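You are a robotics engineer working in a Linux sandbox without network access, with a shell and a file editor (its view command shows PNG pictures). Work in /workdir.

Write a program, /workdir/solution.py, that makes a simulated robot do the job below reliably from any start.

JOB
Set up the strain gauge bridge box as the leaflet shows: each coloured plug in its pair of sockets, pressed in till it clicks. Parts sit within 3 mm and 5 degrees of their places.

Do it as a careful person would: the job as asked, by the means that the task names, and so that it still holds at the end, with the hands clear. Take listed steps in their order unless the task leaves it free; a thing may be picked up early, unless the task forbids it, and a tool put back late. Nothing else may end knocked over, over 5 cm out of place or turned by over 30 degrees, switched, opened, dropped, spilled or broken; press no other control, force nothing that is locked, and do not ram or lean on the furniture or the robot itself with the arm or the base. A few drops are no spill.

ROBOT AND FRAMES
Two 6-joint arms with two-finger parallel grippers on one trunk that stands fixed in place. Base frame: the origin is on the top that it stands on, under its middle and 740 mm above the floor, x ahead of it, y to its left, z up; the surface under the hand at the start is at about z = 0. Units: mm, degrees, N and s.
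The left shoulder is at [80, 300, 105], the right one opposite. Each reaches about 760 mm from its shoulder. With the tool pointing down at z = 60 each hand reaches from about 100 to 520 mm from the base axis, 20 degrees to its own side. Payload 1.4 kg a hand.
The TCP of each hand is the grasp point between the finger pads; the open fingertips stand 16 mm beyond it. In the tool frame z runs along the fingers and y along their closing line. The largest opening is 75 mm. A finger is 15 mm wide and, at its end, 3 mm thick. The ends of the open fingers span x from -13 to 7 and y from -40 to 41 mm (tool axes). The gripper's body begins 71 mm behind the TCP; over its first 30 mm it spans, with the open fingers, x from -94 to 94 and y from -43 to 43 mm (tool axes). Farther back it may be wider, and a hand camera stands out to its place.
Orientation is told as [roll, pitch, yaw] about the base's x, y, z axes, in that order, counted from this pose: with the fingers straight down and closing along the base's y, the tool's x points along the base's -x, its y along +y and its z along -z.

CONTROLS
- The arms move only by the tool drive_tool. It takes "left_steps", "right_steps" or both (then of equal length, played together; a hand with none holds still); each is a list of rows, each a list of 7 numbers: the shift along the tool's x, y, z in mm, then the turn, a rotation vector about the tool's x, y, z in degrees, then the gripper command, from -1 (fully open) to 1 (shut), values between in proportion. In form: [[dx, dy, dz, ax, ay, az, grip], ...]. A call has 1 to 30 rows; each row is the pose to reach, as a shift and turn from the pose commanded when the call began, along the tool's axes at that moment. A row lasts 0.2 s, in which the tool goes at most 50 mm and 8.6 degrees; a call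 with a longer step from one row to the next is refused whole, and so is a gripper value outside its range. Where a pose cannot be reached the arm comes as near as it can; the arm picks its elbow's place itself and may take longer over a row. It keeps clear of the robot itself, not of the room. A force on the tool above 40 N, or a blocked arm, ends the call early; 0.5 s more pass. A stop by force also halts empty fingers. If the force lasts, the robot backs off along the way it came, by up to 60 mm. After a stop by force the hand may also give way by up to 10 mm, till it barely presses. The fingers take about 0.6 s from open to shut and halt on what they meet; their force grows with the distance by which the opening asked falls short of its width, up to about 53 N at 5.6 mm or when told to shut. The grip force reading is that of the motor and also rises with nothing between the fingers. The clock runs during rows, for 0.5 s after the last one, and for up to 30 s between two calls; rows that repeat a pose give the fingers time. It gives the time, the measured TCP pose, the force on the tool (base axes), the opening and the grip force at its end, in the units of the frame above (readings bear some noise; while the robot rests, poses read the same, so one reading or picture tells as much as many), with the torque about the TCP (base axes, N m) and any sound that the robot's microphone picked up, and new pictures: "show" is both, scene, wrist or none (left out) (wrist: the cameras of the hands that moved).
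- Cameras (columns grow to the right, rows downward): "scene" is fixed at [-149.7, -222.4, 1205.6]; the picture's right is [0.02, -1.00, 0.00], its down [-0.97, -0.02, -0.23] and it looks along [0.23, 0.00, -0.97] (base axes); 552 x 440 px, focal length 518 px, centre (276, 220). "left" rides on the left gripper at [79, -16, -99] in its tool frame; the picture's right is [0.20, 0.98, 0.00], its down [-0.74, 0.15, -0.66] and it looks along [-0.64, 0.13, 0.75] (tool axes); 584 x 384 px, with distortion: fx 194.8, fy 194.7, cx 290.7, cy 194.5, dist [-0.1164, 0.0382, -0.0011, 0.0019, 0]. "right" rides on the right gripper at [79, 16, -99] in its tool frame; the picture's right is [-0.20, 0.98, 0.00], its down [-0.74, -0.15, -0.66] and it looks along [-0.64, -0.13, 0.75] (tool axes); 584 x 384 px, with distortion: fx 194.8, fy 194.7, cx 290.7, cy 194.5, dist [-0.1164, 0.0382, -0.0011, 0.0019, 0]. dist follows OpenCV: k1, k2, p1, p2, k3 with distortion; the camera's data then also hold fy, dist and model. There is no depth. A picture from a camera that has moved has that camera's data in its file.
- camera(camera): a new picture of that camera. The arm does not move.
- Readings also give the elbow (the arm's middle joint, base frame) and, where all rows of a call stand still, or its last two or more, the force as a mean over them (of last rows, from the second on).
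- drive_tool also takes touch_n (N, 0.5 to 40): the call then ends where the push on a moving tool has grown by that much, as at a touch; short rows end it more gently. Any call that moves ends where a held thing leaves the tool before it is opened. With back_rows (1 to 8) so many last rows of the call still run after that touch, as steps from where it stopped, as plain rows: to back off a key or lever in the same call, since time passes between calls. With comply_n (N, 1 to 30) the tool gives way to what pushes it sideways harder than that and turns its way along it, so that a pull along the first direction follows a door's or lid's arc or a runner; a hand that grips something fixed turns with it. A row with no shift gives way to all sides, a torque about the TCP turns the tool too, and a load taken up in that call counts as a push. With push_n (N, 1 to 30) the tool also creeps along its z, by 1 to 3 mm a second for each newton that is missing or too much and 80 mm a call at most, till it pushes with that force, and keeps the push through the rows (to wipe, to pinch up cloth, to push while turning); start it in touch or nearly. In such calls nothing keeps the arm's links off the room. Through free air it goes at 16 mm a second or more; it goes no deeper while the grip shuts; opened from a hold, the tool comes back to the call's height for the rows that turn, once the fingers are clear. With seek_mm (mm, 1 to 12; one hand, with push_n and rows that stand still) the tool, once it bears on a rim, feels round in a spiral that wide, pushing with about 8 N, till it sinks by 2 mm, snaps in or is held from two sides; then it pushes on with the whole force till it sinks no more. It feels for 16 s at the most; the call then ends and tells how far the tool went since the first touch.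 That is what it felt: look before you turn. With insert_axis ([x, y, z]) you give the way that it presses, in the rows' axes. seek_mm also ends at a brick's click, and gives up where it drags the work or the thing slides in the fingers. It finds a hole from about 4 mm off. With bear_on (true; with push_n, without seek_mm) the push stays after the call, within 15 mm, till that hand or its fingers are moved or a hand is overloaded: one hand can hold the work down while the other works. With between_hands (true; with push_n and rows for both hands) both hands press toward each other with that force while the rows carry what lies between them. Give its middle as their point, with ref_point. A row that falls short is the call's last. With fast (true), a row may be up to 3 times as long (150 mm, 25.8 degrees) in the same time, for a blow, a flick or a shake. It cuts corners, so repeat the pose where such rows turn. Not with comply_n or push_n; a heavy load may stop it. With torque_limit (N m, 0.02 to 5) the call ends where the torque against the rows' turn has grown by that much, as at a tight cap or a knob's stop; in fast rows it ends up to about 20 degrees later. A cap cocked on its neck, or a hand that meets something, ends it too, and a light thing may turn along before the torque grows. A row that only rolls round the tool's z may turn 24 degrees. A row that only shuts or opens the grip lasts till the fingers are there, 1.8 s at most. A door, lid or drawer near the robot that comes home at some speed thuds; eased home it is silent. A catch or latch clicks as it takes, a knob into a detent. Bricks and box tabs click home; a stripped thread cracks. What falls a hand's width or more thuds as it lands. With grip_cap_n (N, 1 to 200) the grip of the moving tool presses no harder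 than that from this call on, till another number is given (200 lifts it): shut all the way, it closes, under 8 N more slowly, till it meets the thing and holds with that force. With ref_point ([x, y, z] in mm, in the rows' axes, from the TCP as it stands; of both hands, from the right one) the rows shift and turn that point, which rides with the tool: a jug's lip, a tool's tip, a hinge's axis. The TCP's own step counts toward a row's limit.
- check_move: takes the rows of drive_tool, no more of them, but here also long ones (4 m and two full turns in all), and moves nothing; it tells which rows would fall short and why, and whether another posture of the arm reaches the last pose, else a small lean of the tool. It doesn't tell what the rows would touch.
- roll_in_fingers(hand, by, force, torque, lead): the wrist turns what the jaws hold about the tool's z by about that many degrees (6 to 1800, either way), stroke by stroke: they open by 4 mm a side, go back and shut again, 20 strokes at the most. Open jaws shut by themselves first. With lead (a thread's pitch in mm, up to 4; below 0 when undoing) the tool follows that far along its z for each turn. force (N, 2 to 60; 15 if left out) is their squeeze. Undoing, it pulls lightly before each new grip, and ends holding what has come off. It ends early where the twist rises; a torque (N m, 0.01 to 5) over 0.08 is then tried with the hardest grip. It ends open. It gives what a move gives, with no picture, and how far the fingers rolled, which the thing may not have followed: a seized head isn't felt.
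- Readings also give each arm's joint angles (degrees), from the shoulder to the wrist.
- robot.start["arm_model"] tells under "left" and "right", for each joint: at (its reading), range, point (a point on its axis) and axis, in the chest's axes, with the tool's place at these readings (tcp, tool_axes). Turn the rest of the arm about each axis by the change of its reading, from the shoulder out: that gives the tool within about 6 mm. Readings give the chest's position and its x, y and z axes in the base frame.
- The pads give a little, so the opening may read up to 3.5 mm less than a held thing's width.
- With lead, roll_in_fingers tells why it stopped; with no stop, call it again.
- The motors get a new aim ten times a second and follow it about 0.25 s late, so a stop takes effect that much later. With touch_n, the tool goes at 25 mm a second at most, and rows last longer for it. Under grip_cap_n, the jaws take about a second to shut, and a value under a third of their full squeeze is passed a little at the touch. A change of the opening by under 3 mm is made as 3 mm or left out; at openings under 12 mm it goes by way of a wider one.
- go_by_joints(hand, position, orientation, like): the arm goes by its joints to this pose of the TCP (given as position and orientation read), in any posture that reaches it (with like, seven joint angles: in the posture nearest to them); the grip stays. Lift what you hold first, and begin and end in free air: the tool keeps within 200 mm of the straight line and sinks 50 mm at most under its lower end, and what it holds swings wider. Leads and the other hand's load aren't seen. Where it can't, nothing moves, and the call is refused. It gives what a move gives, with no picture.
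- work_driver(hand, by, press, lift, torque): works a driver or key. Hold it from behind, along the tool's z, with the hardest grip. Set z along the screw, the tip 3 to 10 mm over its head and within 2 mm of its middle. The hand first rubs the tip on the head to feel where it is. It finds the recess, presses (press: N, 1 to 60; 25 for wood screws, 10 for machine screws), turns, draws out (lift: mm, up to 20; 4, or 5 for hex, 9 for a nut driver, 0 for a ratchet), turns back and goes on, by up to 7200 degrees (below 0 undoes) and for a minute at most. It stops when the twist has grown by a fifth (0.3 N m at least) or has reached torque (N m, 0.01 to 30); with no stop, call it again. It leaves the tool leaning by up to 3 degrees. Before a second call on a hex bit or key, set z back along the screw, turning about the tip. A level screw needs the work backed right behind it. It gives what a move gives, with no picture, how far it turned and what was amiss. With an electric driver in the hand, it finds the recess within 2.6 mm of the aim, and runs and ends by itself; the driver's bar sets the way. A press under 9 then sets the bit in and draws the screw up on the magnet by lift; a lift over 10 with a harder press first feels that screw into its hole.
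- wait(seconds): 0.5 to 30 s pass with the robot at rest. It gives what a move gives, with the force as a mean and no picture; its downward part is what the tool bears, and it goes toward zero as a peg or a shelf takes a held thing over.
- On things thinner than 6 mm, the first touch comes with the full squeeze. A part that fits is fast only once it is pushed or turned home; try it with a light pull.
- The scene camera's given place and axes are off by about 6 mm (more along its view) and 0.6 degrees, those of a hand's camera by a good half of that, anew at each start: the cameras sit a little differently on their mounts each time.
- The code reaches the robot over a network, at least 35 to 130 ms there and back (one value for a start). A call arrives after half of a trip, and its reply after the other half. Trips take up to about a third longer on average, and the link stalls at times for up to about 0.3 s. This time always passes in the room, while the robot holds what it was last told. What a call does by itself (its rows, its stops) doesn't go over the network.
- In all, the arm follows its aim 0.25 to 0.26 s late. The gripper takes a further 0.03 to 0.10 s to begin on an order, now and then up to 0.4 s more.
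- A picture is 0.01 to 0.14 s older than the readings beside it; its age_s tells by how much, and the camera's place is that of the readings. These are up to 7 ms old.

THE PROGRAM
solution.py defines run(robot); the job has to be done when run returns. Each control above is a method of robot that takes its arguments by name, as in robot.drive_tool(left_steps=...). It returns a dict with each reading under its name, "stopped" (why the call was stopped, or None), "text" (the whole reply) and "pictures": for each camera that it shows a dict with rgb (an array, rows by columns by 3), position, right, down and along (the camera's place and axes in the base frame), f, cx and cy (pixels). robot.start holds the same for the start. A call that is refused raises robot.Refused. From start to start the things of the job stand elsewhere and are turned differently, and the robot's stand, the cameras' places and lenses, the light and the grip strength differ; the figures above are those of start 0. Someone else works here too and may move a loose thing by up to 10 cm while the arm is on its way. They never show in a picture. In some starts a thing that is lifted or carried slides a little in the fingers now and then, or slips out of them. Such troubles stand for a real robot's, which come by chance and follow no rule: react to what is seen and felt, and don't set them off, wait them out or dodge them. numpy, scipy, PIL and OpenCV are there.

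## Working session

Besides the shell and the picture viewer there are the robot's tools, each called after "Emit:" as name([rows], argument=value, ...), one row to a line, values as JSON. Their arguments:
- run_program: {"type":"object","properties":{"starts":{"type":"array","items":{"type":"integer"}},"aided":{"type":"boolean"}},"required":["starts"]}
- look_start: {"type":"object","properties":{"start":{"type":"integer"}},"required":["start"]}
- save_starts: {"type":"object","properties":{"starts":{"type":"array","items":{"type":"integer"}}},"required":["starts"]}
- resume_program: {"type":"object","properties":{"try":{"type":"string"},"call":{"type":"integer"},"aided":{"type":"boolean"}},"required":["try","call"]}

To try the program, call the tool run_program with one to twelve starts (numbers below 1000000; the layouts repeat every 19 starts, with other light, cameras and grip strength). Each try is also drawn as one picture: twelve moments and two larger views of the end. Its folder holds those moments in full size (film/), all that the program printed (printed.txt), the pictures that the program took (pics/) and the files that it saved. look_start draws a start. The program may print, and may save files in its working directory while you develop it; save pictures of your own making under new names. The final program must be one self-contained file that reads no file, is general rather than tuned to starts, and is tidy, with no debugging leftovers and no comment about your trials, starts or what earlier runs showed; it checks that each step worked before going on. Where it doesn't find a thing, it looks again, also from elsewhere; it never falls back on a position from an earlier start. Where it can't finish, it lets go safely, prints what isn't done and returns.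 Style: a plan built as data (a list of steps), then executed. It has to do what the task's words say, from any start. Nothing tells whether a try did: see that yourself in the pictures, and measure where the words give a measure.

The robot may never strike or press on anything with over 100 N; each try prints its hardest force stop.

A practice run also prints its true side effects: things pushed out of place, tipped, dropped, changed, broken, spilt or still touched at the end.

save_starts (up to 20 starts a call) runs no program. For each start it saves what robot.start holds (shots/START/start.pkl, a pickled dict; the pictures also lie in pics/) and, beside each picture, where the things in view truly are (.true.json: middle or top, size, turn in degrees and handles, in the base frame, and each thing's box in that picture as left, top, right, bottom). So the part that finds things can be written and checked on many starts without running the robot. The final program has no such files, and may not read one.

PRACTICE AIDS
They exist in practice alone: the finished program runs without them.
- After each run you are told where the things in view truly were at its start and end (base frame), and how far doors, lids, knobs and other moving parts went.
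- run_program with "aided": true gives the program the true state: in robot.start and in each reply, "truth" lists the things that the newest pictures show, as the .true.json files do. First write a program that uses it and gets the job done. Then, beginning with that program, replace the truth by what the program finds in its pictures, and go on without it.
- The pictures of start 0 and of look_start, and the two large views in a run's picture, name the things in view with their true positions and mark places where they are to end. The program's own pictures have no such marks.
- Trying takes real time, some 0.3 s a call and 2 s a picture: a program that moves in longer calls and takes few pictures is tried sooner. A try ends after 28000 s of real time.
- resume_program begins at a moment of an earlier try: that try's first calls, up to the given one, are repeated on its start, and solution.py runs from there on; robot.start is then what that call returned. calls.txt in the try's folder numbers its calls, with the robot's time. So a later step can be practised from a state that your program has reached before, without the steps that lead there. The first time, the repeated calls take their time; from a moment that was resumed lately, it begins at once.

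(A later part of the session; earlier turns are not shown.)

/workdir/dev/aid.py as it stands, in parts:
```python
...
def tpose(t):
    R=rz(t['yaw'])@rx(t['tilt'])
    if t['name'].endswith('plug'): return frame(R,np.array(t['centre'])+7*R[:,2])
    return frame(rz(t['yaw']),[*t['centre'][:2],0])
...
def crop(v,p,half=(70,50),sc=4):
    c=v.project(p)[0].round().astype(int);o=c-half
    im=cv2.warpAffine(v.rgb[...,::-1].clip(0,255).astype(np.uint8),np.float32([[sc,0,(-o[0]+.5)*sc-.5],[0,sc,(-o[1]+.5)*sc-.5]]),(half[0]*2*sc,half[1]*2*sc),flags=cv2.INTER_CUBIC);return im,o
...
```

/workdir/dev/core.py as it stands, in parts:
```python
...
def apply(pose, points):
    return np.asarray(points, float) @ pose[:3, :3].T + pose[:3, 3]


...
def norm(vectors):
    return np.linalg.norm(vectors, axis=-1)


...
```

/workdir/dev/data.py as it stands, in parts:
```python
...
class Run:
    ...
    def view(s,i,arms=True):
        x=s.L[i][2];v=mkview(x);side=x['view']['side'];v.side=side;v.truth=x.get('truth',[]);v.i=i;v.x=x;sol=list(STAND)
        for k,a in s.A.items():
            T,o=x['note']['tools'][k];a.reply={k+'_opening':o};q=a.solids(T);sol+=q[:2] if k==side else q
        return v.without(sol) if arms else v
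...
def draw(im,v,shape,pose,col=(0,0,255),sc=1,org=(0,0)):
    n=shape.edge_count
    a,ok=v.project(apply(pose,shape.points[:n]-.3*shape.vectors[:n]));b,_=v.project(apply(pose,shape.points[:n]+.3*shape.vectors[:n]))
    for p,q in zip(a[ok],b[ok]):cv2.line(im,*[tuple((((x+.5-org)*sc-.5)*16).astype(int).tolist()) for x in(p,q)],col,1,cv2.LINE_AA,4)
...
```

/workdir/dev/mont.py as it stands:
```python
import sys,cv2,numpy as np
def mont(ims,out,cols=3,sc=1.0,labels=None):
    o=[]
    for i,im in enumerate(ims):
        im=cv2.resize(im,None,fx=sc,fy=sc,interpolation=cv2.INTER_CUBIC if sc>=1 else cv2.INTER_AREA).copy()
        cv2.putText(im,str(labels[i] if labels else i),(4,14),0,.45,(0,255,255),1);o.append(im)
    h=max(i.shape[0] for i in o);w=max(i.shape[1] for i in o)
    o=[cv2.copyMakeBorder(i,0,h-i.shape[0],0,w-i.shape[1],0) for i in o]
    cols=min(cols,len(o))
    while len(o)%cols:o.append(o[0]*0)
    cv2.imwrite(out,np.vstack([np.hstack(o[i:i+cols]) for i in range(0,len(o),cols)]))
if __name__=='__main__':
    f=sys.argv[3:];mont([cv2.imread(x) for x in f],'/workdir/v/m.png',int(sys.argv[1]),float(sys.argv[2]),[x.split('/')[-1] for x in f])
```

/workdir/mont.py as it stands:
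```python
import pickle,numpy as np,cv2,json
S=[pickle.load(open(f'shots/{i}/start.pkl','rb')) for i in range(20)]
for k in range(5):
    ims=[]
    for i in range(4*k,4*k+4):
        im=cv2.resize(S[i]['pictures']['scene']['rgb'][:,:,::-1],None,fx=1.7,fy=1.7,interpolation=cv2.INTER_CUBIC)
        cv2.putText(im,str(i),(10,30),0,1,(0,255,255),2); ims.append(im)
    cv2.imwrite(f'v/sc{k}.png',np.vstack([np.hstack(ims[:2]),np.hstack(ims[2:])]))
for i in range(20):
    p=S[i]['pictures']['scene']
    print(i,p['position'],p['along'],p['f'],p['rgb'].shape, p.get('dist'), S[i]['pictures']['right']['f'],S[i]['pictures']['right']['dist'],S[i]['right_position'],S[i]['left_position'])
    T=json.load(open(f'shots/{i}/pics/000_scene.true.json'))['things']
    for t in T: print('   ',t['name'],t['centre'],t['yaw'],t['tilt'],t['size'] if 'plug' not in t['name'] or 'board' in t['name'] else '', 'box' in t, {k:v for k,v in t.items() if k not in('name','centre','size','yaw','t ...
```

```bash
cd /workdir; grep -v -E "refit|wide|  box|opening|  seek white" runs/021_start0/trace.txt | cut -c1-150 | head -170
```

```text
[55 108s] fit 3.6 2.6
[77 157s]   seek grey 1.18 [ 0.  -0.5 -0.1]
[77 157s]   seek grey 0.86 [ 1.8 -0.2  0. ]
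[77 157s] consider orange 1.13 [262. -24.  38.] err [ 0.2  0.2 -0.1] tilt 0 yaw 0
[77 157s] consider black 0.92 [262. -96.  39.] err [ 0.2  0.3 -0.6] tilt 0 yaw 0
[80 173s] consider white 0.32 [ 202. -515.   38.] no truth
[80 173s] consider blue 0.96 [ 262. -516.   38.] err [-2.3 -0.  -0.1] tilt 0 yaw 0
[80 173s] consider red 0.92 [ 262. -588.   38.] err [-2.2  0.2 -0.1] tilt 0 yaw 1
[85 186s] consider green 0.97 [412.  33.   8.] err [ 0.2 -0.3 -0.9] tilt 1 yaw -0
[88 195s] consider red 1.00 [ 249. -683.    9.] err [-2.1 -1.3  1.6] tilt 2 yaw -1
[95 211s] consider yellow 1.13 [  15. -116.    9.] err [ 1.6 -0.8  0.5] tilt 0 yaw 0
[98 222s] consider black 1.01 [  51. -486.    8.] err [ 0.6 -0.  -2.9] tilt -1 yaw 1
[103 233s] consider black 0.93 [336.  91.   9.] err [-1.  -0.4 -0.5] tilt -1 yaw -1
[106 242s] consider white 0.92 [ 370. -200.    8.] err [-0.9  0.1 -0.1] tilt 0 yaw 0
[112 254s] consider white 0.69 [  85. -701.   10.] err [ 1.1 -1.9  3. ] tilt 2 yaw 0
[112 254s] take_up black right 16.0 0.0 32.0 [262. -96.  39.]
[122 271s] plug_in right (1, 'bridge') [0. 0. 0.] 52 [ 0.6  0.  17. ]
[131 280s]   press [5, 11] False [-0.8 -0.   4.3]
[133 282s] heard snap
[133 282s]   press [15, 19, 23, 27] True [-0.9 -0.3 -1.3]
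[136 286s] take_up blue right 16.0 0.0 32.0 [ 262. -516.   38.]
[147 300s] plug_in right (1, 'dummy') [0. 0. 0.] 52 [-0.8  0.  15.4]
[160 312s]   press [5, 11] False [ 0.9 -0.4  4.4]
[162 314s] heard snap
[162 314s]   press [15, 19, 23, 27] True [ 1.5 -0.5 -1.9]
[168 318s] take_up yellow right 46.0 8.3 62.0 [  15. -116.    9.]
[171 330s] PRINT plug yellow into shunt 1: the box is not where it was
[174 336s] survey
[192 371s]   seek grey 1.18 [-0.9 -0.7  0. ]
[192 371s]   seek grey 1.04 [ 1.9 -0.2  0.3]
[192 371s] consider orange 1.03 [262. -24.  38.] err [ 0.1 -0.1 -0. ] tilt 0 yaw 0
[192 371s] consider white 0.39 [201. -96.  38.] no truth
[192 371s] consider white 0.31 [263. -95.  37.] no truth
[192 371s] consider white 0.26 [319. -96.  38.] no truth
[192 371s] consider white 0.27 [ 262. -516.   38.] no truth
[192 371s] consider white 0.27 [ 323. -516.   37.] no truth
[192 371s] consider white 0.28 [ 202. -587.   38.] no truth
[192 371s] consider red 0.93 [ 262. -588.   38.] err [-2.3  0.3  0. ] tilt 0 yaw 1
[198 393s] consider green 0.94 [411.  33.   9.] err [ 0.2 -1.2 -0.3] tilt -0 yaw 0
[201 402s] consider red 1.11 [ 249. -683.    9.] err [-2.3 -0.9  1.7] tilt -1 yaw -1
[208 423s] consider yellow 1.18 [  16. -116.    9.] err [ 0.3 -1.7  0.4] tilt 4 yaw -1
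[210 429s] consider black 0.92 [  51. -486.    8.] err [ 0.3 -0.1 -2.7] tilt 0 yaw -0
[213 439s] consider black 0.90 [335.  91.  10.] err [-0.8 -2.2  0.2] tilt 4 yaw -1
[218 450s] consider white 0.78 [ 370. -200.    8.] err [-0.7 -0.2  0.4] tilt -0 yaw 0
[223 461s] consider white 0.85 [  85. -701.   10.] err [ 0.8 -2.   3.5] tilt 4 yaw -0
[223 461s] surveyed 9 []
[226 461s] take_up yellow right 46.0 8.7 62.0 [  16. -116.    9.]
[230 481s] PRINT plug yellow into shunt 1: the box is not where it was
[234 493s] survey
[254 539s]   seek grey 1.17 [-0.8  0.3 -0.1]
[254 539s]   seek grey 0.88 [2.2 2.  0.6]
[254 539s] consider orange 1.00 [263. -23.  37.] err [ 1.  -0.6  0.6] tilt 0 yaw 0
[254 539s] consider white 0.32 [203. -96.  38.] no truth
[254 539s] consider white 0.38 [269. -95.  38.] no truth
[254 539s] consider white 0.30 [323. -96.  38.] no truth
[257 554s] consider white 0.32 [ 202. -517.   35.] no truth
[257 554s] consider black 0.36 [ 262. -517.   36.] no truth
[257 554s] consider black 0.33 [ 323. -517.   37.] no truth
[257 554s] consider white 0.29 [ 202. -589.   36.] no truth
[257 554s] consider red 0.99 [ 263. -588.   36.] err [-1.5 -0.6  1.5] tilt 1 yaw 1
[263 570s] consider green 0.93 [413.  33.   8.] err [ 0.2 -0.1 -1.8] tilt -1 yaw -0
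[266 579s] consider red 0.94 [ 250. -683.    8.] err [-1.4 -0.1  2. ] tilt 0 yaw -0
[272 594s] consider yellow 1.19 [  16. -116.    8.] err [0.8 0.4 0.9] tilt 1 yaw -1
[275 604s] consider black 1.09 [  51. -486.    9.] err [-0.  -1.1 -2.6] tilt 1 yaw 0
[278 614s] consider black 0.96 [336.  92.   9.] err [-1.8 -0.8 -0.5] tilt -2 yaw -1
[280 619s] consider white 1.00 [ 370. -200.    9.] err [-0.9 -1.  -0.1] tilt 2 yaw -0
[285 628s] consider white 0.87 [  85. -701.   10.] err [ 1.  -1.7  2.9] tilt 3 yaw 0
[285 628s] surveyed 9 []
[288 628s] take_up yellow right 46.0 9.0 62.0 [  16. -116.    8.]
[292 650s] PRINT plug yellow into shunt 1: the box is not where it was
[297 665s] survey
[319 710s]   seek grey 1.16 [-0.8  1.3 -0.3]
[319 710s]   seek grey 1.03 [2.7 1.  0.2]
[319 710s] consider orange 1.03 [264. -24.  38.] err [-0.1 -1.5  0.3] tilt 0 yaw 0
[319 710s] consider white 0.24 [325. -25.  38.] no truth
[319 710s] consider white 0.30 [ 262. -517.   38.] no truth
[319 710s] consider white 0.33 [ 202. -589.   38.] no truth
[319 710s] consider red 1.04 [ 263. -589.   38.] err [-2.6 -1.  -0.3] tilt 0 yaw -0
[324 730s] consider green 0.93 [411.  32.  10.] err [ 0.4 -2.6 -0.3] tilt 2 yaw 0
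[330 744s] consider red 1.05 [ 250. -682.    9.] err [-1.1 -1.4  1.9] tilt 1 yaw -0
[334 757s] consider yellow 1.10 [  16. -115.    8.] err [-0.   0.3  0.7] tilt -2 yaw 0
[340 774s] consider black 0.95 [  51. -486.    9.] err [ 0.2 -0.7 -2.6] tilt 1 yaw -0
[346 790s] consider black 0.92 [336.  92.   9.] err [-1.4 -0.6  0.4] tilt 0 yaw -1
[352 807s] consider white 0.95 [ 370. -200.    7.] err [-1.1  0.5  0.2] tilt -0 yaw 0
[354 813s] consider white 0.79 [  85. -701.   10.] err [ 0.6 -2.1  2.5] tilt 2 yaw -1
[354 813s] surveyed 9 []
[357 813s] take_up yellow right 46.0 11.8 62.0 [  16. -115.    8.]
[370 839s] lay_down right [184. 209.   9.]
[394 854s] take_up yellow left 34.0 0.7 50.0 [185. 208.  10.]
[408 875s] lay_down left [185. 194.   9.]
[417 887s] take_up yellow left 34.0 0.0 50.0 [184. 193.  10.]
[428 899s] hand_over left [307.  66. 131.] 0.0
[446 922s] plug_in right (1, 'shunt') [0. 0. 0.] 52 [-1.3  0.  16.1]
[455 934s]   press [5, 11] False [ 1.2 -0.5  4.6]
[458 936s] heard snap
[458 936s]   press [15, 19, 23, 27] True [ 1.1 -0.9 -2.3]
[461 940s] take_up white left 34.0 2.7 46.0 [ 370. -200.    7.]
[465 949s] PRINT plug white into gain 1: the box is not where it was
[469 957s] survey
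[489 1000s]   seek grey 1.10 [-0.8  0.3  0.1]
[489 1000s]   seek grey 1.02 [3.1 0.2 0.3]
[489 1000s] consider orange 1.10 [263. -24.  38.] err [ 0.4 -0.7 -0.1] tilt 0 yaw -0
[489 1000s] consider white 0.33 [203. -94.  38.] no truth
[492 1015s] consider black 0.32 [263. -97.  38.] no truth
[492 1015s] consider white 0.26 [ 202. -518.   38.] no truth
[492 1015s] consider white 0.25 [ 262. -518.   38.] no truth
[492 1015s] consider white 0.35 [ 322. -517.   38.] no truth
[492 1015s] consider white 0.26 [ 202. -588.   37.] no truth
[492 1015s] consider red 0.99 [ 263. -588.   38.] err [-2.4 -0.6  0.2] tilt 0 yaw 0
[497 1030s] consider green 0.97 [412.  33.   9.] err [-0.3 -0.7 -1. ] tilt -3 yaw -1
[503 1046s] consider red 0.97 [ 250. -683.   10.] err [-2.1 -1.4  2.1] tilt -2 yaw -1
[503 1046s] consider black 1.07 [336.  92.   9.] err [-1.7 -1.1  0.3] tilt -1 yaw -2
[506 1058s] consider black 0.98 [  51. -486.    8.] err [ 0.3 -0.2 -2.7] tilt 0 yaw 0
[508 1065s] consider white 0.94 [ 370. -200.    8.] err [-1.1 -0.4  0.4] tilt 1 yaw -0
[510 1071s] consider white 0.75 [  85. -702.   10.] err [ 0.7 -1.8  3.7] tilt 2 yaw -1
[510 1071s] surveyed 8 []
[510 1071s] take_up white right 34.0 0.3 50.0 [  85. -702.   10.]
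[526 1087s] lay_down right [125. 127.   9.]
[529 1099s] PRINT plug white into gain 1: the box is not where it was
[533 1108s] survey
[552 1141s]   seek grey 1.01 [-1.1  1.4  0.2]
[552 1141s]   seek grey 1.09 [ 2.1  0.7 -0.1]
[552 1141s] consider orange 0.97 [262. -23.  38.] err [ 0.7 -0.4  0.3] tilt 0 yaw 1
[552 1141s] consider white 0.44 [264. -95.  39.] no truth
[556 1161s] consider white 0.24 [328. -96.  37.] err [-29.7 -11.4  93.7] tilt -61 yaw 30
[556 1161s] consider white 0.35 [ 202. -516.   38.] no truth
[556 1161s] consider white 0.25 [ 263. -516.   38.] err [21.5 10.5 86. ] tilt -67 yaw -5
[556 1161s] consider white 0.25 [ 320. -516.   37.] err [-44.3  -3.5  83.8] tilt -58 yaw -76
[556 1161s] consider white 0.39 [ 203. -587.   38.] no truth
[556 1161s] consider red 0.85 [ 262. -588.   38.] err [-2.4 -0.4  0.1] tilt 0 yaw 0
[561 1171s] consider green 0.87 [411.  33.   9.] err [-0.1 -0.8 -0.5] tilt 0 yaw 1
[564 1181s] consider red 0.99 [ 250. -682.   11.] err [-0.6 -2.7  1.7] tilt -0 yaw -0
[568 1191s] consider black 0.98 [  51. -486.    8.] err [ 0.4  0.5 -2.6] tilt 0 yaw -0
[573 1205s] consider black 0.88 [335.  91.  10.] err [-0.6 -1.7 -0.1] tilt 1 yaw -1
[577 1212s] consider white 0.88 [ 371. -200.    8.] err [-1.7 -0.3  0.3] tilt -0 yaw 0
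[577 1212s] surveyed 7 []
[583 1212s] lay_down right [122. 112.   9.]
[585 1218s] PRINT plug white into gain 1: the box is not where it was
[589 1227s] survey
[612 1279s]   seek grey 1.14 [-1.5  0.5 -0.1]
[612 1279s]   seek grey 0.98 [2.3 0.3 0.6]
[612 1279s] consider white 0.25 [202. -23.  37.] err [-46.6   9.4 133. ] tilt -69 yaw -8
[612 1279s] consider orange 0.99 [262. -23.  38.] err [ 0.7 -0.3  0.2] tilt 0 yaw 0
[612 1279s] consider white 0.30 [202. -95.  38.] no truth
[612 1279s] consider white 0.30 [262. -96.  38.] no truth
[612 1279s] consider white 0.42 [322. -95.  38.] no truth
[612 1279s] consider white 0.31 [ 322. -514.   38.] err [-49.6 -12.4 104.4] tilt -45 yaw -32
[615 1299s] consider white 0.19 [ 202. -588.   38.] err [ 28.3 -14.8  82.3] tilt -86 yaw 66
[615 1299s] consider red 1.09 [ 262. -589.   38.] err [-3.1  0.2  0.2] tilt 0 yaw 0
[618 1309s] consider green 0.89 [412.  33.   9.] err [ 0.2 -0.8 -1.4] tilt -3 yaw -1
[622 1322s] consider red 1.14 [ 250. -684.    8.] err [-2.4 -0.3  2.2] tilt 0 yaw 1
[627 1336s] consider black 1.07 [  52. -486.   10.] err [-0.2 -2.  -3. ] tilt 2 yaw 1
[632 1347s] consider black 0.88 [335.  91.   8.] err [-0.6 -0.4  0. ] tilt 0 yaw 0
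[637 1358s] consider white 0.86 [ 369. -199.    8.] err [-0.7  0.4  0.6] tilt -0 yaw -0
[637 1358s] surveyed 7 []
[637 1358s] lay_down right [160. 125.   9.]
[639 1364s] PRINT plug white into gain 1: the box is not where it was
[643 1372s] survey
[663 1408s]   seek grey 1.04 [-1.4 -0.2  0.1]
[663 1408s]   seek grey 1.08 [ 2.2  0.6 -0.1]
[666 1423s] consider orange 1.13 [262. -23.  38.] err [ 0.7 -0.4 -0.1] tilt 0 yaw 0
[666 1423s] consider white 0.32 [262. -94.  37.] no truth
[668 1427s] consider white 0.35 [ 322. -102.   39.] err [-24.8  38.   89.8] tilt -73 yaw 86
[668 1427s] consider black 0.31 [ 204. -515.   38.] no truth
[668 1427s] consider black 0.30 [ 263. -516.   38.] no truth
[668 1427s] consider white 0.30 [ 323. -515.   38.] err [-42.5 -16.6 107.3] tilt -52 yaw -87
[668 1427s] consider black 0.26 [ 202. -587.   38.] no truth
[668 1427s] consider red 1.17 [ 262. -588.   39.] err [-2.4 -0.4 -0.8] tilt 0 yaw -1
[672 1435s] consider green 1.01 [411.  33.   9.] err [-0.4 -0.8 -0.4] tilt 0 yaw 0
[675 1444s] consider red 1.04 [ 249. -683.   10.] err [-2.5 -2.   1.5] tilt 2 yaw -2
```

```bash
cd /workdir; cat > tr <<'E'
#!/bin/bash
# ./tr run from to [exclude-regex]
awk -v a=$2 -v b=$3 '{n=substr($1,2)+0; if(n>=a&&n<=b||$1!~/^\[/)print}' runs/$1/trace.txt | grep -v -E "${4:-XXXX}" | cut -c1-170
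E
chmod +x tr; ./tr 021_start0 680 9999 "refit|wide|  box|opening|  seek|consider|survey|heard|press" | tail -70; grep "seek white" runs/021_start0/trace.txt | cut -c1-60 | awk '{print $1,$5,$6,$7,$8,$9}' | paste - - - - | head -30
```

```text
[684 1471s] lay_down right [214. 133.   9.]
[691 1480s] take_up white left 34.0 0.3 50.0 [213. 132.  11.]
[702 1498s] hand_over left [330.  24. 154.] 0.0
[718 1518s] plug_in right (1, 'gain') [0. 0. 0.] 52 [-0.6  0.  17.1]
[733 1535s] take_up black left 34.0 1.0 50.0 [335.  91.  10.]
[747 1551s] hand_over left [277. -71. 128.] 0.0
[763 1571s] plug_in right (2, 'bridge') [0. 0. 0.] 52 [ 0.6  0.  17.3]
[778 1590s] take_up green left 34.0 1.0 50.0 [411.  33.   9.]
[781 1596s] PRINT plug green into dummy 2: the box is not where it was
[827 1715s] take_up green left 34.0 1.0 50.0 [412.  33.   9.]
[830 1725s] PRINT plug green into dummy 2: the box is not where it was
[869 1836s] take_up green left 34.0 1.0 50.0 [412.  34.   9.]
[872 1845s] PRINT plug green into dummy 2: the box is not where it was
[912 1946s] take_up green left 34.0 1.1 50.0 [412.  33.   9.]
[915 1954s] PRINT plug green into dummy 2: the box is not where it was
[956 2063s] take_up green left 46.0 8.0 62.0 [412.  32.  10.]
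[959 2071s] PRINT plug green into dummy 2: the box is not where it was
[999 2184s] take_up green right 46.0 8.7 62.0 [411.  33.   9.]
[1018 2205s] lay_down right [157. 122.   9.]
[1024 2212s] take_up green left 34.0 0.0 50.0 [160. 123.   9.]
[1035 2232s] hand_over left [313.  67. 125.] 0.0
[1053 2257s] plug_in right (2, 'dummy') [0. 0. 0.] 52 [ 1.8  0.  17.8]
[1073 2282s] push_home (2, 'dummy')
[1086 2296s] take_up red right 16.0 0.0 32.0 [ 263. -588.   39.]
[1095 2306s] plug_in right (2, 'shunt') [0. 0. 0.] 52 [-0.7  0.  17.3]
[1137 2352s] PRINT plug red into shunt 2: the red plug is not where it was
[1185 2472s] take_up red right 16.0 0.0 32.0 [ 224. -325.   71.]
[1194 2482s] plug_in right (2, 'shunt') [0. 0. 0.] 52 [ 2.5 -0.  16.6]
[1208 2496s] take_up orange right 16.0 0.0 32.0 [262. -23.  38.]
[1211 2502s] PRINT plug orange into gain 2: the box is not where it was
[1240 2578s] take_up orange right 16.0 1.0 32.0 [262. -23.  38.]
[1242 2582s] PRINT plug orange into gain 2: the box is not where it was
[1275 2665s] take_up orange right 16.0 4.0 32.0 [262. -23.  38.]
[1277 2668s] PRINT plug orange into gain 2: the box is not where it was
[1318 2767s] take_up orange right 16.0 1.0 32.0 [263. -23.  38.]
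[1320 2771s] PRINT plug orange into gain 2: the box is not where it was
[1356 2865s] take_up orange right 16.0 4.0 32.0 [262. -23.  38.]
[1369 2879s] plug_in right (2, 'gain') [  0.  -0. 180.] 52 [ 5.6  0.  14.7]
[1402 2899s] take_up black right 34.0 0.0 50.0 [  51. -485.    9.]
[1411 2912s] lay_down right [176. 114.   9.]
[1414 2922s] PRINT plug black into bridge 3: the box is not where it was
[1457 3026s] lay_down right [120. 112.   9.]
[1459 3031s] PRINT plug black into bridge 3: the box is not where it was
[1497 3120s] lay_down right [171. 110.   9.]
[1499 3125s] PRINT plug black into bridge 3: the box is not where it was
[1530 3197s] hand_over right [248.  -9. 120.] 4.0
[1557 3220s] PRINT plug black into bridge 3: there is no room to change the grip
[1568 3224s] PRINT plug black into bridge 3: there is no room to change the grip
[1579 3228s] PRINT plug black into bridge 3: there is no room to change the grip
[1590 3232s] PRINT plug black into bridge 3: there is no room to change the grip
[1601 3236s] PRINT plug black into bridge 3: there is no room to change the grip
[1612 3240s] PRINT plug black into bridge 3: there is no room to change the grip
[1623 3244s] PRINT plug black into bridge 3: there is no room to change the grip
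[1634 3248s] PRINT plug black into bridge 3: there is no room to change the grip
[1645 3252s] PRINT plug black into bridge 3: there is no room to change the grip
[1650 3264s] PRINT Not done: plug black into bridge 3; plug red into shunt 3; plug white into gain 3; check the plugs
[1650 3264s] real 4223 cpu 610
[77 1.34 [ 0.4 -0.7 0.5]	[77 0.99 [ 1.2 0.7 -1.	[115 1.49 [ 0.6 -0.4 0.6]	[124 1.64 [ 0.9 -0.4 0.3]
[139 1.42 [6.3 0.3 0.5] 	[149 1.54 [ 0.9 -0.1 0.5]	[171 1.03 [ -8.5 -50.7 -3.1]	[192 1.13 [-0.4 -0.7 0.5] 
[192 0.95 [ 0.4 3.8 -0.5]	[230 1.23 [ -8. -10.3 -0.1]	[254 1.11 [ 0.8 -1. 0.5]	[254 0.79 [ 1. 1.6 -0.6]
[292 1.22 [-12.5 -6.9 0.9] 	[319 1.14 [ 2.5 -0.5 0.4]	[319 0.98 [ 1.2 2.8 -0.3]	[360 0.97 [-2.5 -4.9 1.6] 
[373 0.00 [ -2.6 -10.8 2.8]	[398 0.76 [-3.8 -1.8 0.3] 	[410 1.09 [ 1. -35.7 0.7]	[419 0.93 [-0.3 -0. 0.5] 
[448 1.35 [-0.6 -0.4 0.2] 	[465 0.75 [-22.4 37.9 0.7] 	[489 1.18 [ 2.8 -0.4 0.3]	[489 0.93 [-5.1 2.5 -0.9] 
[512 0.00 [ 3.4 -1.1 2.5]	[529 0.72 None   	[552 1.17 [2.4 0. 0.5] 	[552 0.86 [ 2.4 6.7 -0.8]
[585 0.84 None   	[612 1.11 [-0.2 -0.5 0.6] 	[612 0.96 [ 0.5 1.9 -0.5]	[639 1.06 [-3.7 28.7 -3.1] 
[663 1.17 [1.5 0.1 0.5] 	[663 0.93 [ 2.7 6.2 -0.6]	[686 0.00 [-5.1 8.4 3.2] 	[695 0.00 [-7.4 -2.7 -2.7] 
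[720 1.36 [ 1.1 -0. 0.1]	[736 1.13 [-0.7 -0.5 0.7] 	[765 1.51 [ 0.4 -0.5 0.5]	[781 0.78 None   
[807 1.22 [ 0.4 -0.4 0.4]	[807 0.92 [ 1.4 3.3 -0.5]	[830 0.96 None   	[853 1.01 [0.4 0.1 0.4] 
[853 0.83 [ 8.8 3.8 -0.4]	[872 0.95 None   	[895 1.03 [-0.5 -0.3 0.8] 	[895 0.83 [-1.6 -3.3 -0.8] 
[915 1.00 None   	[938 0.99 [-0.5 0.1 0.6] 	[938 0.88 [ 0.7 -0.1 -0.8]	[959 0.61 None   
[982 1.15 [ 2. -0.2 0.3]	[982 0.84 [ 1.6 5.2 -0.6]	[1002 0.32 None   	[1020 0.00 [2.4 1.8 4.5] 
[1028 0.98 [ 2.1 -1.2 0.3]	[1055 1.30 [1.2 0.2 0.4] 	[1088 0.43 None   	[1097 1.23 [ 0.4 -0.1 0.4]
[1163 1.05 [-0. -0.3 0.6] 	[1163 0.90 [ 0.7 1. -0.7]	[1187 1.18 [ 0.7 -0.1 0.2]	[1196 1.25 [ 0.5 -0.2 0.3]
[1211 0.76 None   	[1233 1.07 [-0.2 -0.5 0.3] 	[1233 0.88 [ 1.7 3.8 -0.9]	[1242 0.62 None   
[1263 1.16 [ 1.1 -0.2 0.7]	[1263 0.98 [-1.9 1.5 -0.3] 	[1277 0.51 None   	[1302 0.92 [ 2.7 -0.1 0.5]
[1302 1.01 [-0.5 3.6 0.2] 	[1320 0.95 None   	[1341 1.01 [ 1.9 -0.1 0.5]	[1341 0.86 [ 3.6 5.1 -0.4]
[1358 0.48 None   	[1372 1.06 [2. 0. 0.4] 	[1404 0.96 [ 2. -2.6 1.	[1414 0.79 None   
[1439 0.90 [ 1.5 -0.7 0.8]	[1439 0.89 [ 1.3 2.4 -0.3]	[1459 0.93 [-4.3 -5.3 -0.2] 	[1483 1.01 [ 2.4 -0.1 0.6]
[1483 0.97 [0.3 1.9 0.6] 	[1499 0.52 None   	[1522 0.91 [ 1.3 -0.3 0.4]	[1522 0.99 [ 0.4 2.6 -0.7]
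```

```bash
cd /workdir; ./tr 021_start7 0 9999 "refit|wide|  box|opening|  seek|consider.* 0\.[123]|heard|press" | grep -v "consider.* \(0\.[89]\|1\.\)" | tail -70
```

```text
[223 422s] take_up yellow left 34.0 1.0 50.0 [163. 112.   9.]
[236 443s] hand_over left [287.  -8. 154.] 0.0
[251 461s] plug_in right (1, 'shunt') [0. 0. 0.] 52 [ 0.5  0.  15.8]
[269 481s] take_up white right 34.0 0.3 50.0 [ 406. -561.   14.]
[282 497s] lay_down right [224. 135.   9.]
[285 504s] PRINT plug white into gain 1: the box is not where it was
[289 513s] survey
[325 606s] surveyed 7 []
[325 606s] lay_down right [138. 117.   9.]
[328 617s] PRINT plug white into gain 1: the box is not where it was
[332 625s] survey
[363 701s] surveyed 7 []
[363 701s] lay_down right [ 124. -105.    9.]
[370 714s] take_up white left 34.0 0.0 50.0 [ 123. -105.   10.]
[383 732s] hand_over left [307.  66. 131.] 0.0
[400 754s] plug_in right (1, 'gain') [0. 0. 0.] 52 [ 0.3  0.  15.1]
[415 772s] take_up black right 34.0 1.0 50.0 [428. -67.  11.]
[427 786s] hand_over right [294.   5. 121.] 2.0
[445 808s] plug_in left (2, 'bridge') [  0.   -6.3 179.9] 28 [ 5.8  0.  17.7]
[469 838s] push_home (2, 'bridge')
[483 858s] take_up green left 34.0 1.0 50.0 [470.  10.   8.]
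[494 876s] PRINT plug green into dummy 2: the left hand was held up
[496 878s] take_up green right 34.0 9.9 50.0 [468.  11.   9.]
[500 888s] PRINT plug green into dummy 2: the box is not where it was
[504 896s] survey
[544 1005s] surveyed 6 []
[544 1005s] take_up green left 34.0 2.1 50.0 [469.  10.   9.]
[564 1025s] lay_down left [136.  -3.  11.]
[574 1034s] take_up green left 34.0 0.0 50.0 [134.  -3.  10.]
[587 1048s] hand_over left [307.  66. 131.] 0.0
[605 1074s] plug_in right (2, 'dummy') [0. 0. 0.] 52 [-2.5  0.  18.3]
[623 1094s] take_up red right 16.0 0.0 32.0 [ 316. -533.   38.]
[632 1103s] plug_in right (2, 'shunt') [0. 0. 0.] 52 [-3.3  0.  18.7]
[651 1123s] take_up orange right 16.0 0.0 32.0 [312.  27.  38.]
[654 1129s] PRINT plug orange into gain 2: the box is not where it was
[657 1136s] survey
[675 1171s] consider white 0.48 [314. -46.  39.] no truth
[678 1188s] surveyed 4 []
[678 1188s] take_up orange right 16.0 1.0 32.0 [313.  29.  37.]
[680 1196s] PRINT plug orange into gain 2: the box is not where it was
[683 1203s] survey
[702 1242s] consider white 0.40 [ 268. -453.   38.] no truth
[702 1242s] consider white 0.40 [ 257. -523.   38.] no truth
[708 1269s] surveyed 4 []
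[708 1269s] take_up orange right 16.0 4.0 32.0 [312.  28.  38.]
[710 1274s] PRINT plug orange into gain 2: the box is not where it was
[713 1281s] survey
[742 1354s] surveyed 4 []
[742 1354s] take_up orange right 16.0 0.0 32.0 [312.  28.  36.]
[751 1366s] plug_in right (2, 'gain') [0. 0. 0.] 52 [ 1.7 -0.  14.7]
[766 1384s] take_up black right 34.0 1.3 46.0 [ 342. -407.   10.]
[779 1401s] hand_over right [248.  -9. 120.] 2.0
[795 1422s] plug_in left (3, 'bridge') [  0.  -0. 180.] 52 [ 5.1 -0.  15.1]
[841 1478s] push_home (3, 'bridge')
[854 1494s] take_up red right 34.0 0.0 50.0 [ 154. -370.    7.]
[870 1509s] lay_down right [129.  46.   9.]
[886 1522s] take_up red left 34.0 1.0 50.0 [128.  43.   9.]
[900 1542s] hand_over left [326. 126. 142.] 0.0
[918 1565s] plug_in right (3, 'shunt') [0. 0. 0.] 52 [-0.2  0.  18.4]
[966 1608s] take_up white right 34.0 3.8 46.0 [238. -10.  16.]
[968 1618s] PRINT plug white into gain 3: the box is not where it was
[971 1624s] survey
[993 1677s] surveyed 1 []
[993 1677s] take_up white left 34.0 1.4 43.0 [238. -10.  15.]
[1008 1704s] lay_down left [195. 141.   9.]
[1016 1717s] take_up white left 34.0 0.0 50.0 [196. 141.   9.]
[1026 1732s] hand_over left [307.  66. 131.] 0.0
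[1045 1758s] plug_in right (3, 'gain') [0. 0. 0.] 52 [-4.5 -0.  16.2]
[1071 1802s] PRINT The bridge box is set up.
[1071 1802s] real 2393 cpu 289
```

```bash
cd /workdir; ./tr 021_start0 1024 1140 "  seek"; ./tr 021_start0 1185 1210 "  seek"
```

```text
[1024 2212s]   refit lay 1.13 [ 0.1  1.   1.5 -0.  -0.6  2.8] err [-3.3 -0.9 -1.2] tilt -0 yaw -0
[1024 2212s]   wide 1.14 err [-3.2 -1.  -1.2] tilt 0 yaw 0
[1024 2212s] take_up green left 34.0 0.0 50.0 [160. 123.   9.]
[1028 2224s]   refit pick 0.98 [-3.   2.1 -0.7  1.1 -0.2 -2. ] err [-0.2 -3.1 -0.4] tilt 1 yaw -0
[1028 2224s]   wide 1.00 err [-0.3 -2.   0.1] tilt 1 yaw -0
[1030 2226s]   refit pick 0.97 [-0.4 -0.2  0.2 -0.  -0.2 -0.1] err [ 0.1 -3.  -0.6] tilt 1 yaw -0
[1030 2226s]   wide 0.96 err [ 0.3 -1.7 -0.1] tilt 1 yaw -0
[1033 2231s]   opening 33.1
[1035 2232s]   refit held 0.85 [ 0.3 -0.3  0.1 -2.2 -0.1  0.2] err [ 0.3 -2.8  0.7] tilt -1 yaw 0
[1035 2232s] hand_over left [313.  67. 125.] 0.0
[1038 2239s]   refit held 0.90 [ 0.2 -0.4 -0.2  1.  -0.1  0.1] err [-1.5 -1.  -0.5] tilt -0 yaw 1
[1042 2246s]   refit hand 0.70 [ 0.1 -0.6  0.9 -0.2  0.2 -1. ] err [-1.3 -0.2 -1.5] tilt -1 yaw -0
[1044 2246s]   refit hand 0.64 [ 0.5 -0.8  0.  -1.1  0.9 -1.3] err [-1.6  0.1 -0.6] tilt -2 yaw -0
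[1049 2251s]   opening 15.4
[1053 2257s]   refit held 0.51 [-0.3 -0.1 -0.5  0.1 -2.3 -0.1] err [-1.3 -1.3 -0.1] tilt 1 yaw -1
[1053 2257s] plug_in right (2, 'dummy') [0. 0. 0.] 52 [ 1.8  0.  17.8]
[1055 2262s]   refit held 0.67 [-0.5 -0.   0.3  0.  -1.8  0. ] err [-0.7 -0.7 -0.6] tilt 1 yaw -0
[1055 2262s]   box [ 0.1 -0.1] [0.6 0.2 0.4]
[1057 2264s]   refit held 0.66 [ 0.3  0.   0.   0.1 -0.8 -0.1] err [-1.  -0.6 -0.4] tilt -1 yaw -1
[1057 2264s]   box [0.3 0.2] [0.9 0.3 0.4]
[1062 2269s]   press [5, 11] False [ 2.2 -0.3  5.3]
[1066 2272s]   press [15, 19, 23, 27] False [ 2.3 -2.4 -3. ]
[1073 2282s]   refit proud 1.02 [ 0.7 -1.7  1.1  0.2  3.  -0.2] err [-0.1  1.  -2.7] tilt 0 yaw 0
[1073 2282s] push_home (2, 'dummy')
[1084 2294s] heard snap
[1084 2294s]   press [6, 14, 20, 25, 29, 33] True [ 0.5 -3.7 -2.1]
[1086 2296s] take_up red right 16.0 0.0 32.0 [ 263. -588.   39.]
[1088 2300s]   refit pick 1.07 [-1.   0.   0.1 -0.1  0.1 -0.2] err [-1.2 -0.7 -0.7] tilt 0 yaw -1
[1091 2302s]   refit pick 1.05 [ 0.   0.2 -0.1 -0.2  0.1 -0.2] err [-1.2 -0.8 -0.6] tilt 0 yaw -1
[1093 2305s]   opening 15.1
[1095 2306s]   refit held 0.69 [ 0.2 -0.1 -0.6  0.2  1.2 -0.1] err [-0.9 -0.7 -1.1] tilt 1 yaw -0
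[1095 2306s] plug_in right (2, 'shunt') [0. 0. 0.] 52 [-0.7  0.  17.3]
[1097 2310s]   refit held 0.66 [ 0.7 -0.1 -1.6  0.2  0.4  0. ] err [-0.8  0.1  1.6] tilt -1 yaw 0
[1097 2310s]   box [ 0.2 -0.5] [ 1.2 -0.1  0.4]
[1099 2312s]   refit held 0.64 [ 1.  -0.1 -0.7 -0.2  7.8  0.1] err [-1.6 -1.   1.5] tilt 7 yaw 0
[1099 2312s]   box [0.2 0.5] [1.4 0.4 0.4]
[1104 2317s]   press [5, 11] False [-0.1  0.1 12.1]
[1106 2318s]   refit held 0.65 [ 0.2 -0.3 -0.2 -0.2  0.5 -0.1] err [-3.  -0.3  2.6] tilt -8 yaw -1
[1106 2318s]   box [ 0.4 -0.4] [1.7 0.  0.4]
[1115 2326s]   press [5, 11] False [ 0.5  0.4 12.3]
[1117 2327s]   refit held 0.69 [ 0.3 -0.7 -0.4  0.1 -0.4 -0. ] err [-1.9  0.3  2. ] tilt -10 yaw 0
[1117 2327s]   box [-0.8 -0.1] [ 0.9 -0.1  0.4]
[1125 2334s]   press [5, 11] False [0.4 0.  6.3]
[1129 2338s]   press [15, 19, 23, 27] False [-0.3 -2.2  2.7]
[1137 2352s]   refit proud 1.00 [-4.5 -0.9  7.1 -1.3 -6.3 -0.5] err [-0.3  0.5  0.4] tilt -4 yaw 0
[1137 2352s] PRINT plug red into shunt 2: the red plug is not where it was
[1140 2358s] survey
[1185 2472s] consider red 0.90 [ 224. -325.   71.] err [0.5 0.2 3.1] tilt -8 yaw 1
[1185 2472s] surveyed 5 []
[1185 2472s] take_up red right 16.0 0.0 32.0 [ 224. -325.   71.]
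[1187 2475s]   refit pick 0.82 [ 1.4  0.5 -0.  -0.2 -0.5 -1.3] err [-0.9 -0.3  3.1] tilt -8 yaw -0
[1190 2477s]   refit pick 0.86 [ 0.9  0.3 -0.2 -0.2 -0.1 -0.6] err [-1.8 -0.6  3.4] tilt -8 yaw -1
[1192 2480s]   opening 15.4
[1194 2482s]   refit held 0.62 [-0.7 -0.4  0.6 -0.2 -4.6 -0. ] err [-1.3  0.2  1.5] tilt -3 yaw -1
[1194 2482s] plug_in right (2, 'shunt') [0. 0. 0.] 52 [ 2.5 -0.  16.6]
[1196 2484s]   refit held 0.67 [-0.2 -0.2  0.3 -0.1 -0.1  0. ] err [-1.7 -0.1  1.8] tilt -3 yaw -0
[1196 2484s]   box [ 0.2 -0.1] [ 1.1 -0.2  0.4]
[1198 2486s]   refit held 0.62 [ 0.5 -0.3 -0.6  0.  -0.3 -0.1] err [-1.6 -0.5  2.3] tilt -2 yaw -0
[1198 2486s]   box [0.  0.2] [ 1.1 -0.   0.4]
[1203 2491s]   press [5, 11] False [1.4 0.  3. ]
[1205 2493s] heard snap
[1205 2493s]   press [15, 19, 23, 27] True [ 2.  -0.1 -2.5]
[1208 2496s] take_up orange right 16.0 0.0 32.0 [262. -23.  38.]
```

```bash
cd /workdir; cat > /tmp/h1.py <<'E'
from data import *
r=Run(sys.argv[1]);ims=[]
for i in map(int,sys.argv[2:]):
    v=r.view(i,False);x=v.x
    for side,(c,p) in x['note']['held'].items():
        im,o=crop(v,p[:3,3],(55,50),4);raw=im.copy()
        t=min((t for t in v.truth if c in t['name']),key=lambda t:norm(t['centre']-p[:3,3]))
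        draw(im,v,PLUG_SHAPE,p,(0,255,255),4,o);draw(im,v,PLUG_SHAPE,tpose(t),(0,255,0),4,o)
        print(i,t)
        ims+=[raw,im]
cv2.imwrite('v/m.png',np.vstack([np.hstack(ims[k:k+4]) for k in range(0,len(ims),4)]))
E
./py /tmp/h1.py 021_start0 1095 1097 1099 1106 | cut -c1-250
```

```text
1095 {'name': 'red shunt plug', 'centre': [261.0, -585.0, 76.0], 'size': [34.0, 16.0, 46.0], 'yaw': -91.0, 'tilt': 1, 'foot_top_z': [53.0, 100.0]}
1097 {'name': 'red shunt plug', 'centre': [225.0, -330.0, 110.0], 'size': [34.0, 16.0, 46.0], 'yaw': -80.0, 'tilt': 1, 'foot_top_z': [86.0, 133.0]}
1099 {'name': 'red shunt plug', 'centre': [224.0, -329.0, 82.0], 'size': [34.0, 16.0, 46.0], 'yaw': -80.0, 'tilt': 1, 'foot_top_z': [59.0, 106.0]}
1106 {'name': 'red shunt plug', 'centre': [224.0, -327.0, 80.0], 'size': [34.0, 16.0, 46.0], 'yaw': -79.0, 'tilt': 9, 'foot_top_z': [54.0, 105.0]}
```

View /workdir/v/m.png

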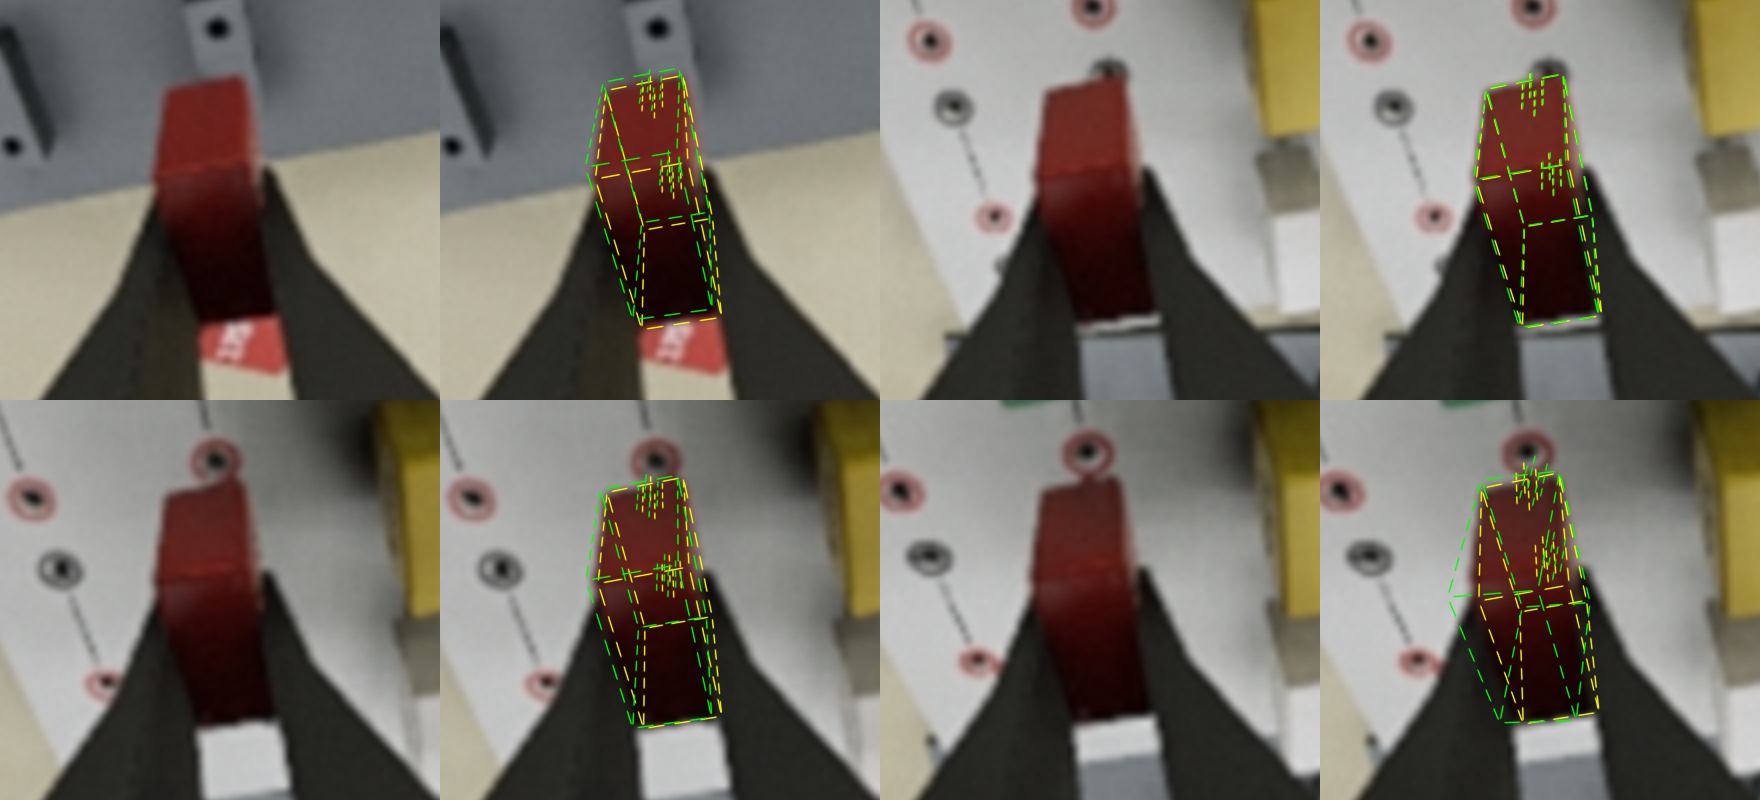

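```bash
cd /workdir; cat > dev/slips.py <<'E'
"""true plug centre in the estimated tool frame, for each hold; prints holds in which it moved"""
from data import *
for name in sys.argv[1:]:
    r=Run(name);holds=[];cur={}
    for i,x in enumerate(r.L):
        x=x[2]
        for side in list(cur):
            if x.get(side+'_finger_force',50)<8: del cur[side]
        d=x.get('view')
        if d and d['held']:
            c,G,w=d['held'];p=d['tool']@inv(G);ts=[t for t in x.get('truth',[]) if c in t['name'] and norm(t['centre']-p[:3,3])<50]
            if d['side'] not in cur: cur[d['side']]=[];holds.append((c,d['side'],w,cur[d['side']]))
            if ts: cur[d['side']].append((i,apply(inv(d['tool']),min(ts,key=lambda t:norm(t['centre']-p[:3,3]))['centre'])))
    for c,s,w,h in holds:
        if len(h)>1 and np.ptp([p for i,p in h],axis=0)[[0,2]].max()>2.6: print(name,c,s,w,*[f'{i}:{p[[0,2]].round(1)}' for i,p in h][:9])
    print(name,len(holds),'holds')
E
./py dev/slips.py 017_start3 017_start14 019_start{19,20,22,26,28,29,35,36} 021_start0 021_start7 | cut -c1-230 | tail -50
```

```text
017_start3 5 holds
017_start14 white left 34.0 534:[ 1.3 13.4] 541:[ 4.3 13.2] 544:[ 4.3 13.2]
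017_start14 20 holds
019_start19 white right 16.0 781:[ 1.3 24. ] 784:[ 3.7 23.3] 785:[ 3.7 23.3] 787:[ 5.  23.7] 788:[ 5.  23.7]
019_start19 22 holds
019_start20 black left 16.0 305:[ 1.3 20.9] 308:[-0.2 22.1] 309:[-0.2 22.1] 311:[ 2.  23.5] 312:[ 2.8 25.4]
019_start20 14 holds
019_start22 yellow right 16.0 211:[ 0.8 23.5] 214:[-3.3 24.4] 215:[-3.3 24.4] 217:[-2.9 24.6] 218:[-2.9 24.6]
019_start22 5 holds
019_start26 black left 16.0 288:[ 5.  22.7] 291:[ 2.8 22.3] 292:[ 2.8 22.3] 294:[ 2.3 22.4] 295:[ 2.3 22.4]
019_start26 21 holds
019_start28 5 holds
019_start29 5 holds
019_start35 19 holds
019_start36 black left 16.0 115:[ 3.2 23.2] 117:[ 3.3 23.1] 118:[ 3.3 23.1] 120:[ 7. 29.] 121:[ 6.1 29.3]
019_start36 4 holds
021_start0 white right 34.0 520:[ 2.7 12.4] 529:[ 0.5 12.5] 535:[-0.5 12.4] 537:[-1.5 11.7] 539:[-0.1 13.1] 541:[-0.9 12.8] 544:[-1.9 11.8] 547:[-0.5 13.3] 550:[-0.4 13. ]
021_start0 black right 34.0 1411:[ 2.5 12.7] 1414:[-0.3 13.2] 1420:[ 1.4 12.2] 1422:[-0.3 13. ] 1424:[ 0.8 11.9] 1427:[ 0.5 12.6] 1430:[-0.1 13.3] 1433:[ 0.2 12.4] 1435:[ 0.5 12.7]
021_start0 19 holds
021_start7 white right 34.0 282:[-0.3 13.5] 285:[ 1.2 15. ] 291:[-0.6 14.1] 294:[-0.2 15.2] 297:[-0.7 14.9] 299:[-1.2 14.8] 301:[ 1.3 15.9] 304:[-1.5 13.7] 307:[-0.1 14. ]
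021_start7 22 holds
```

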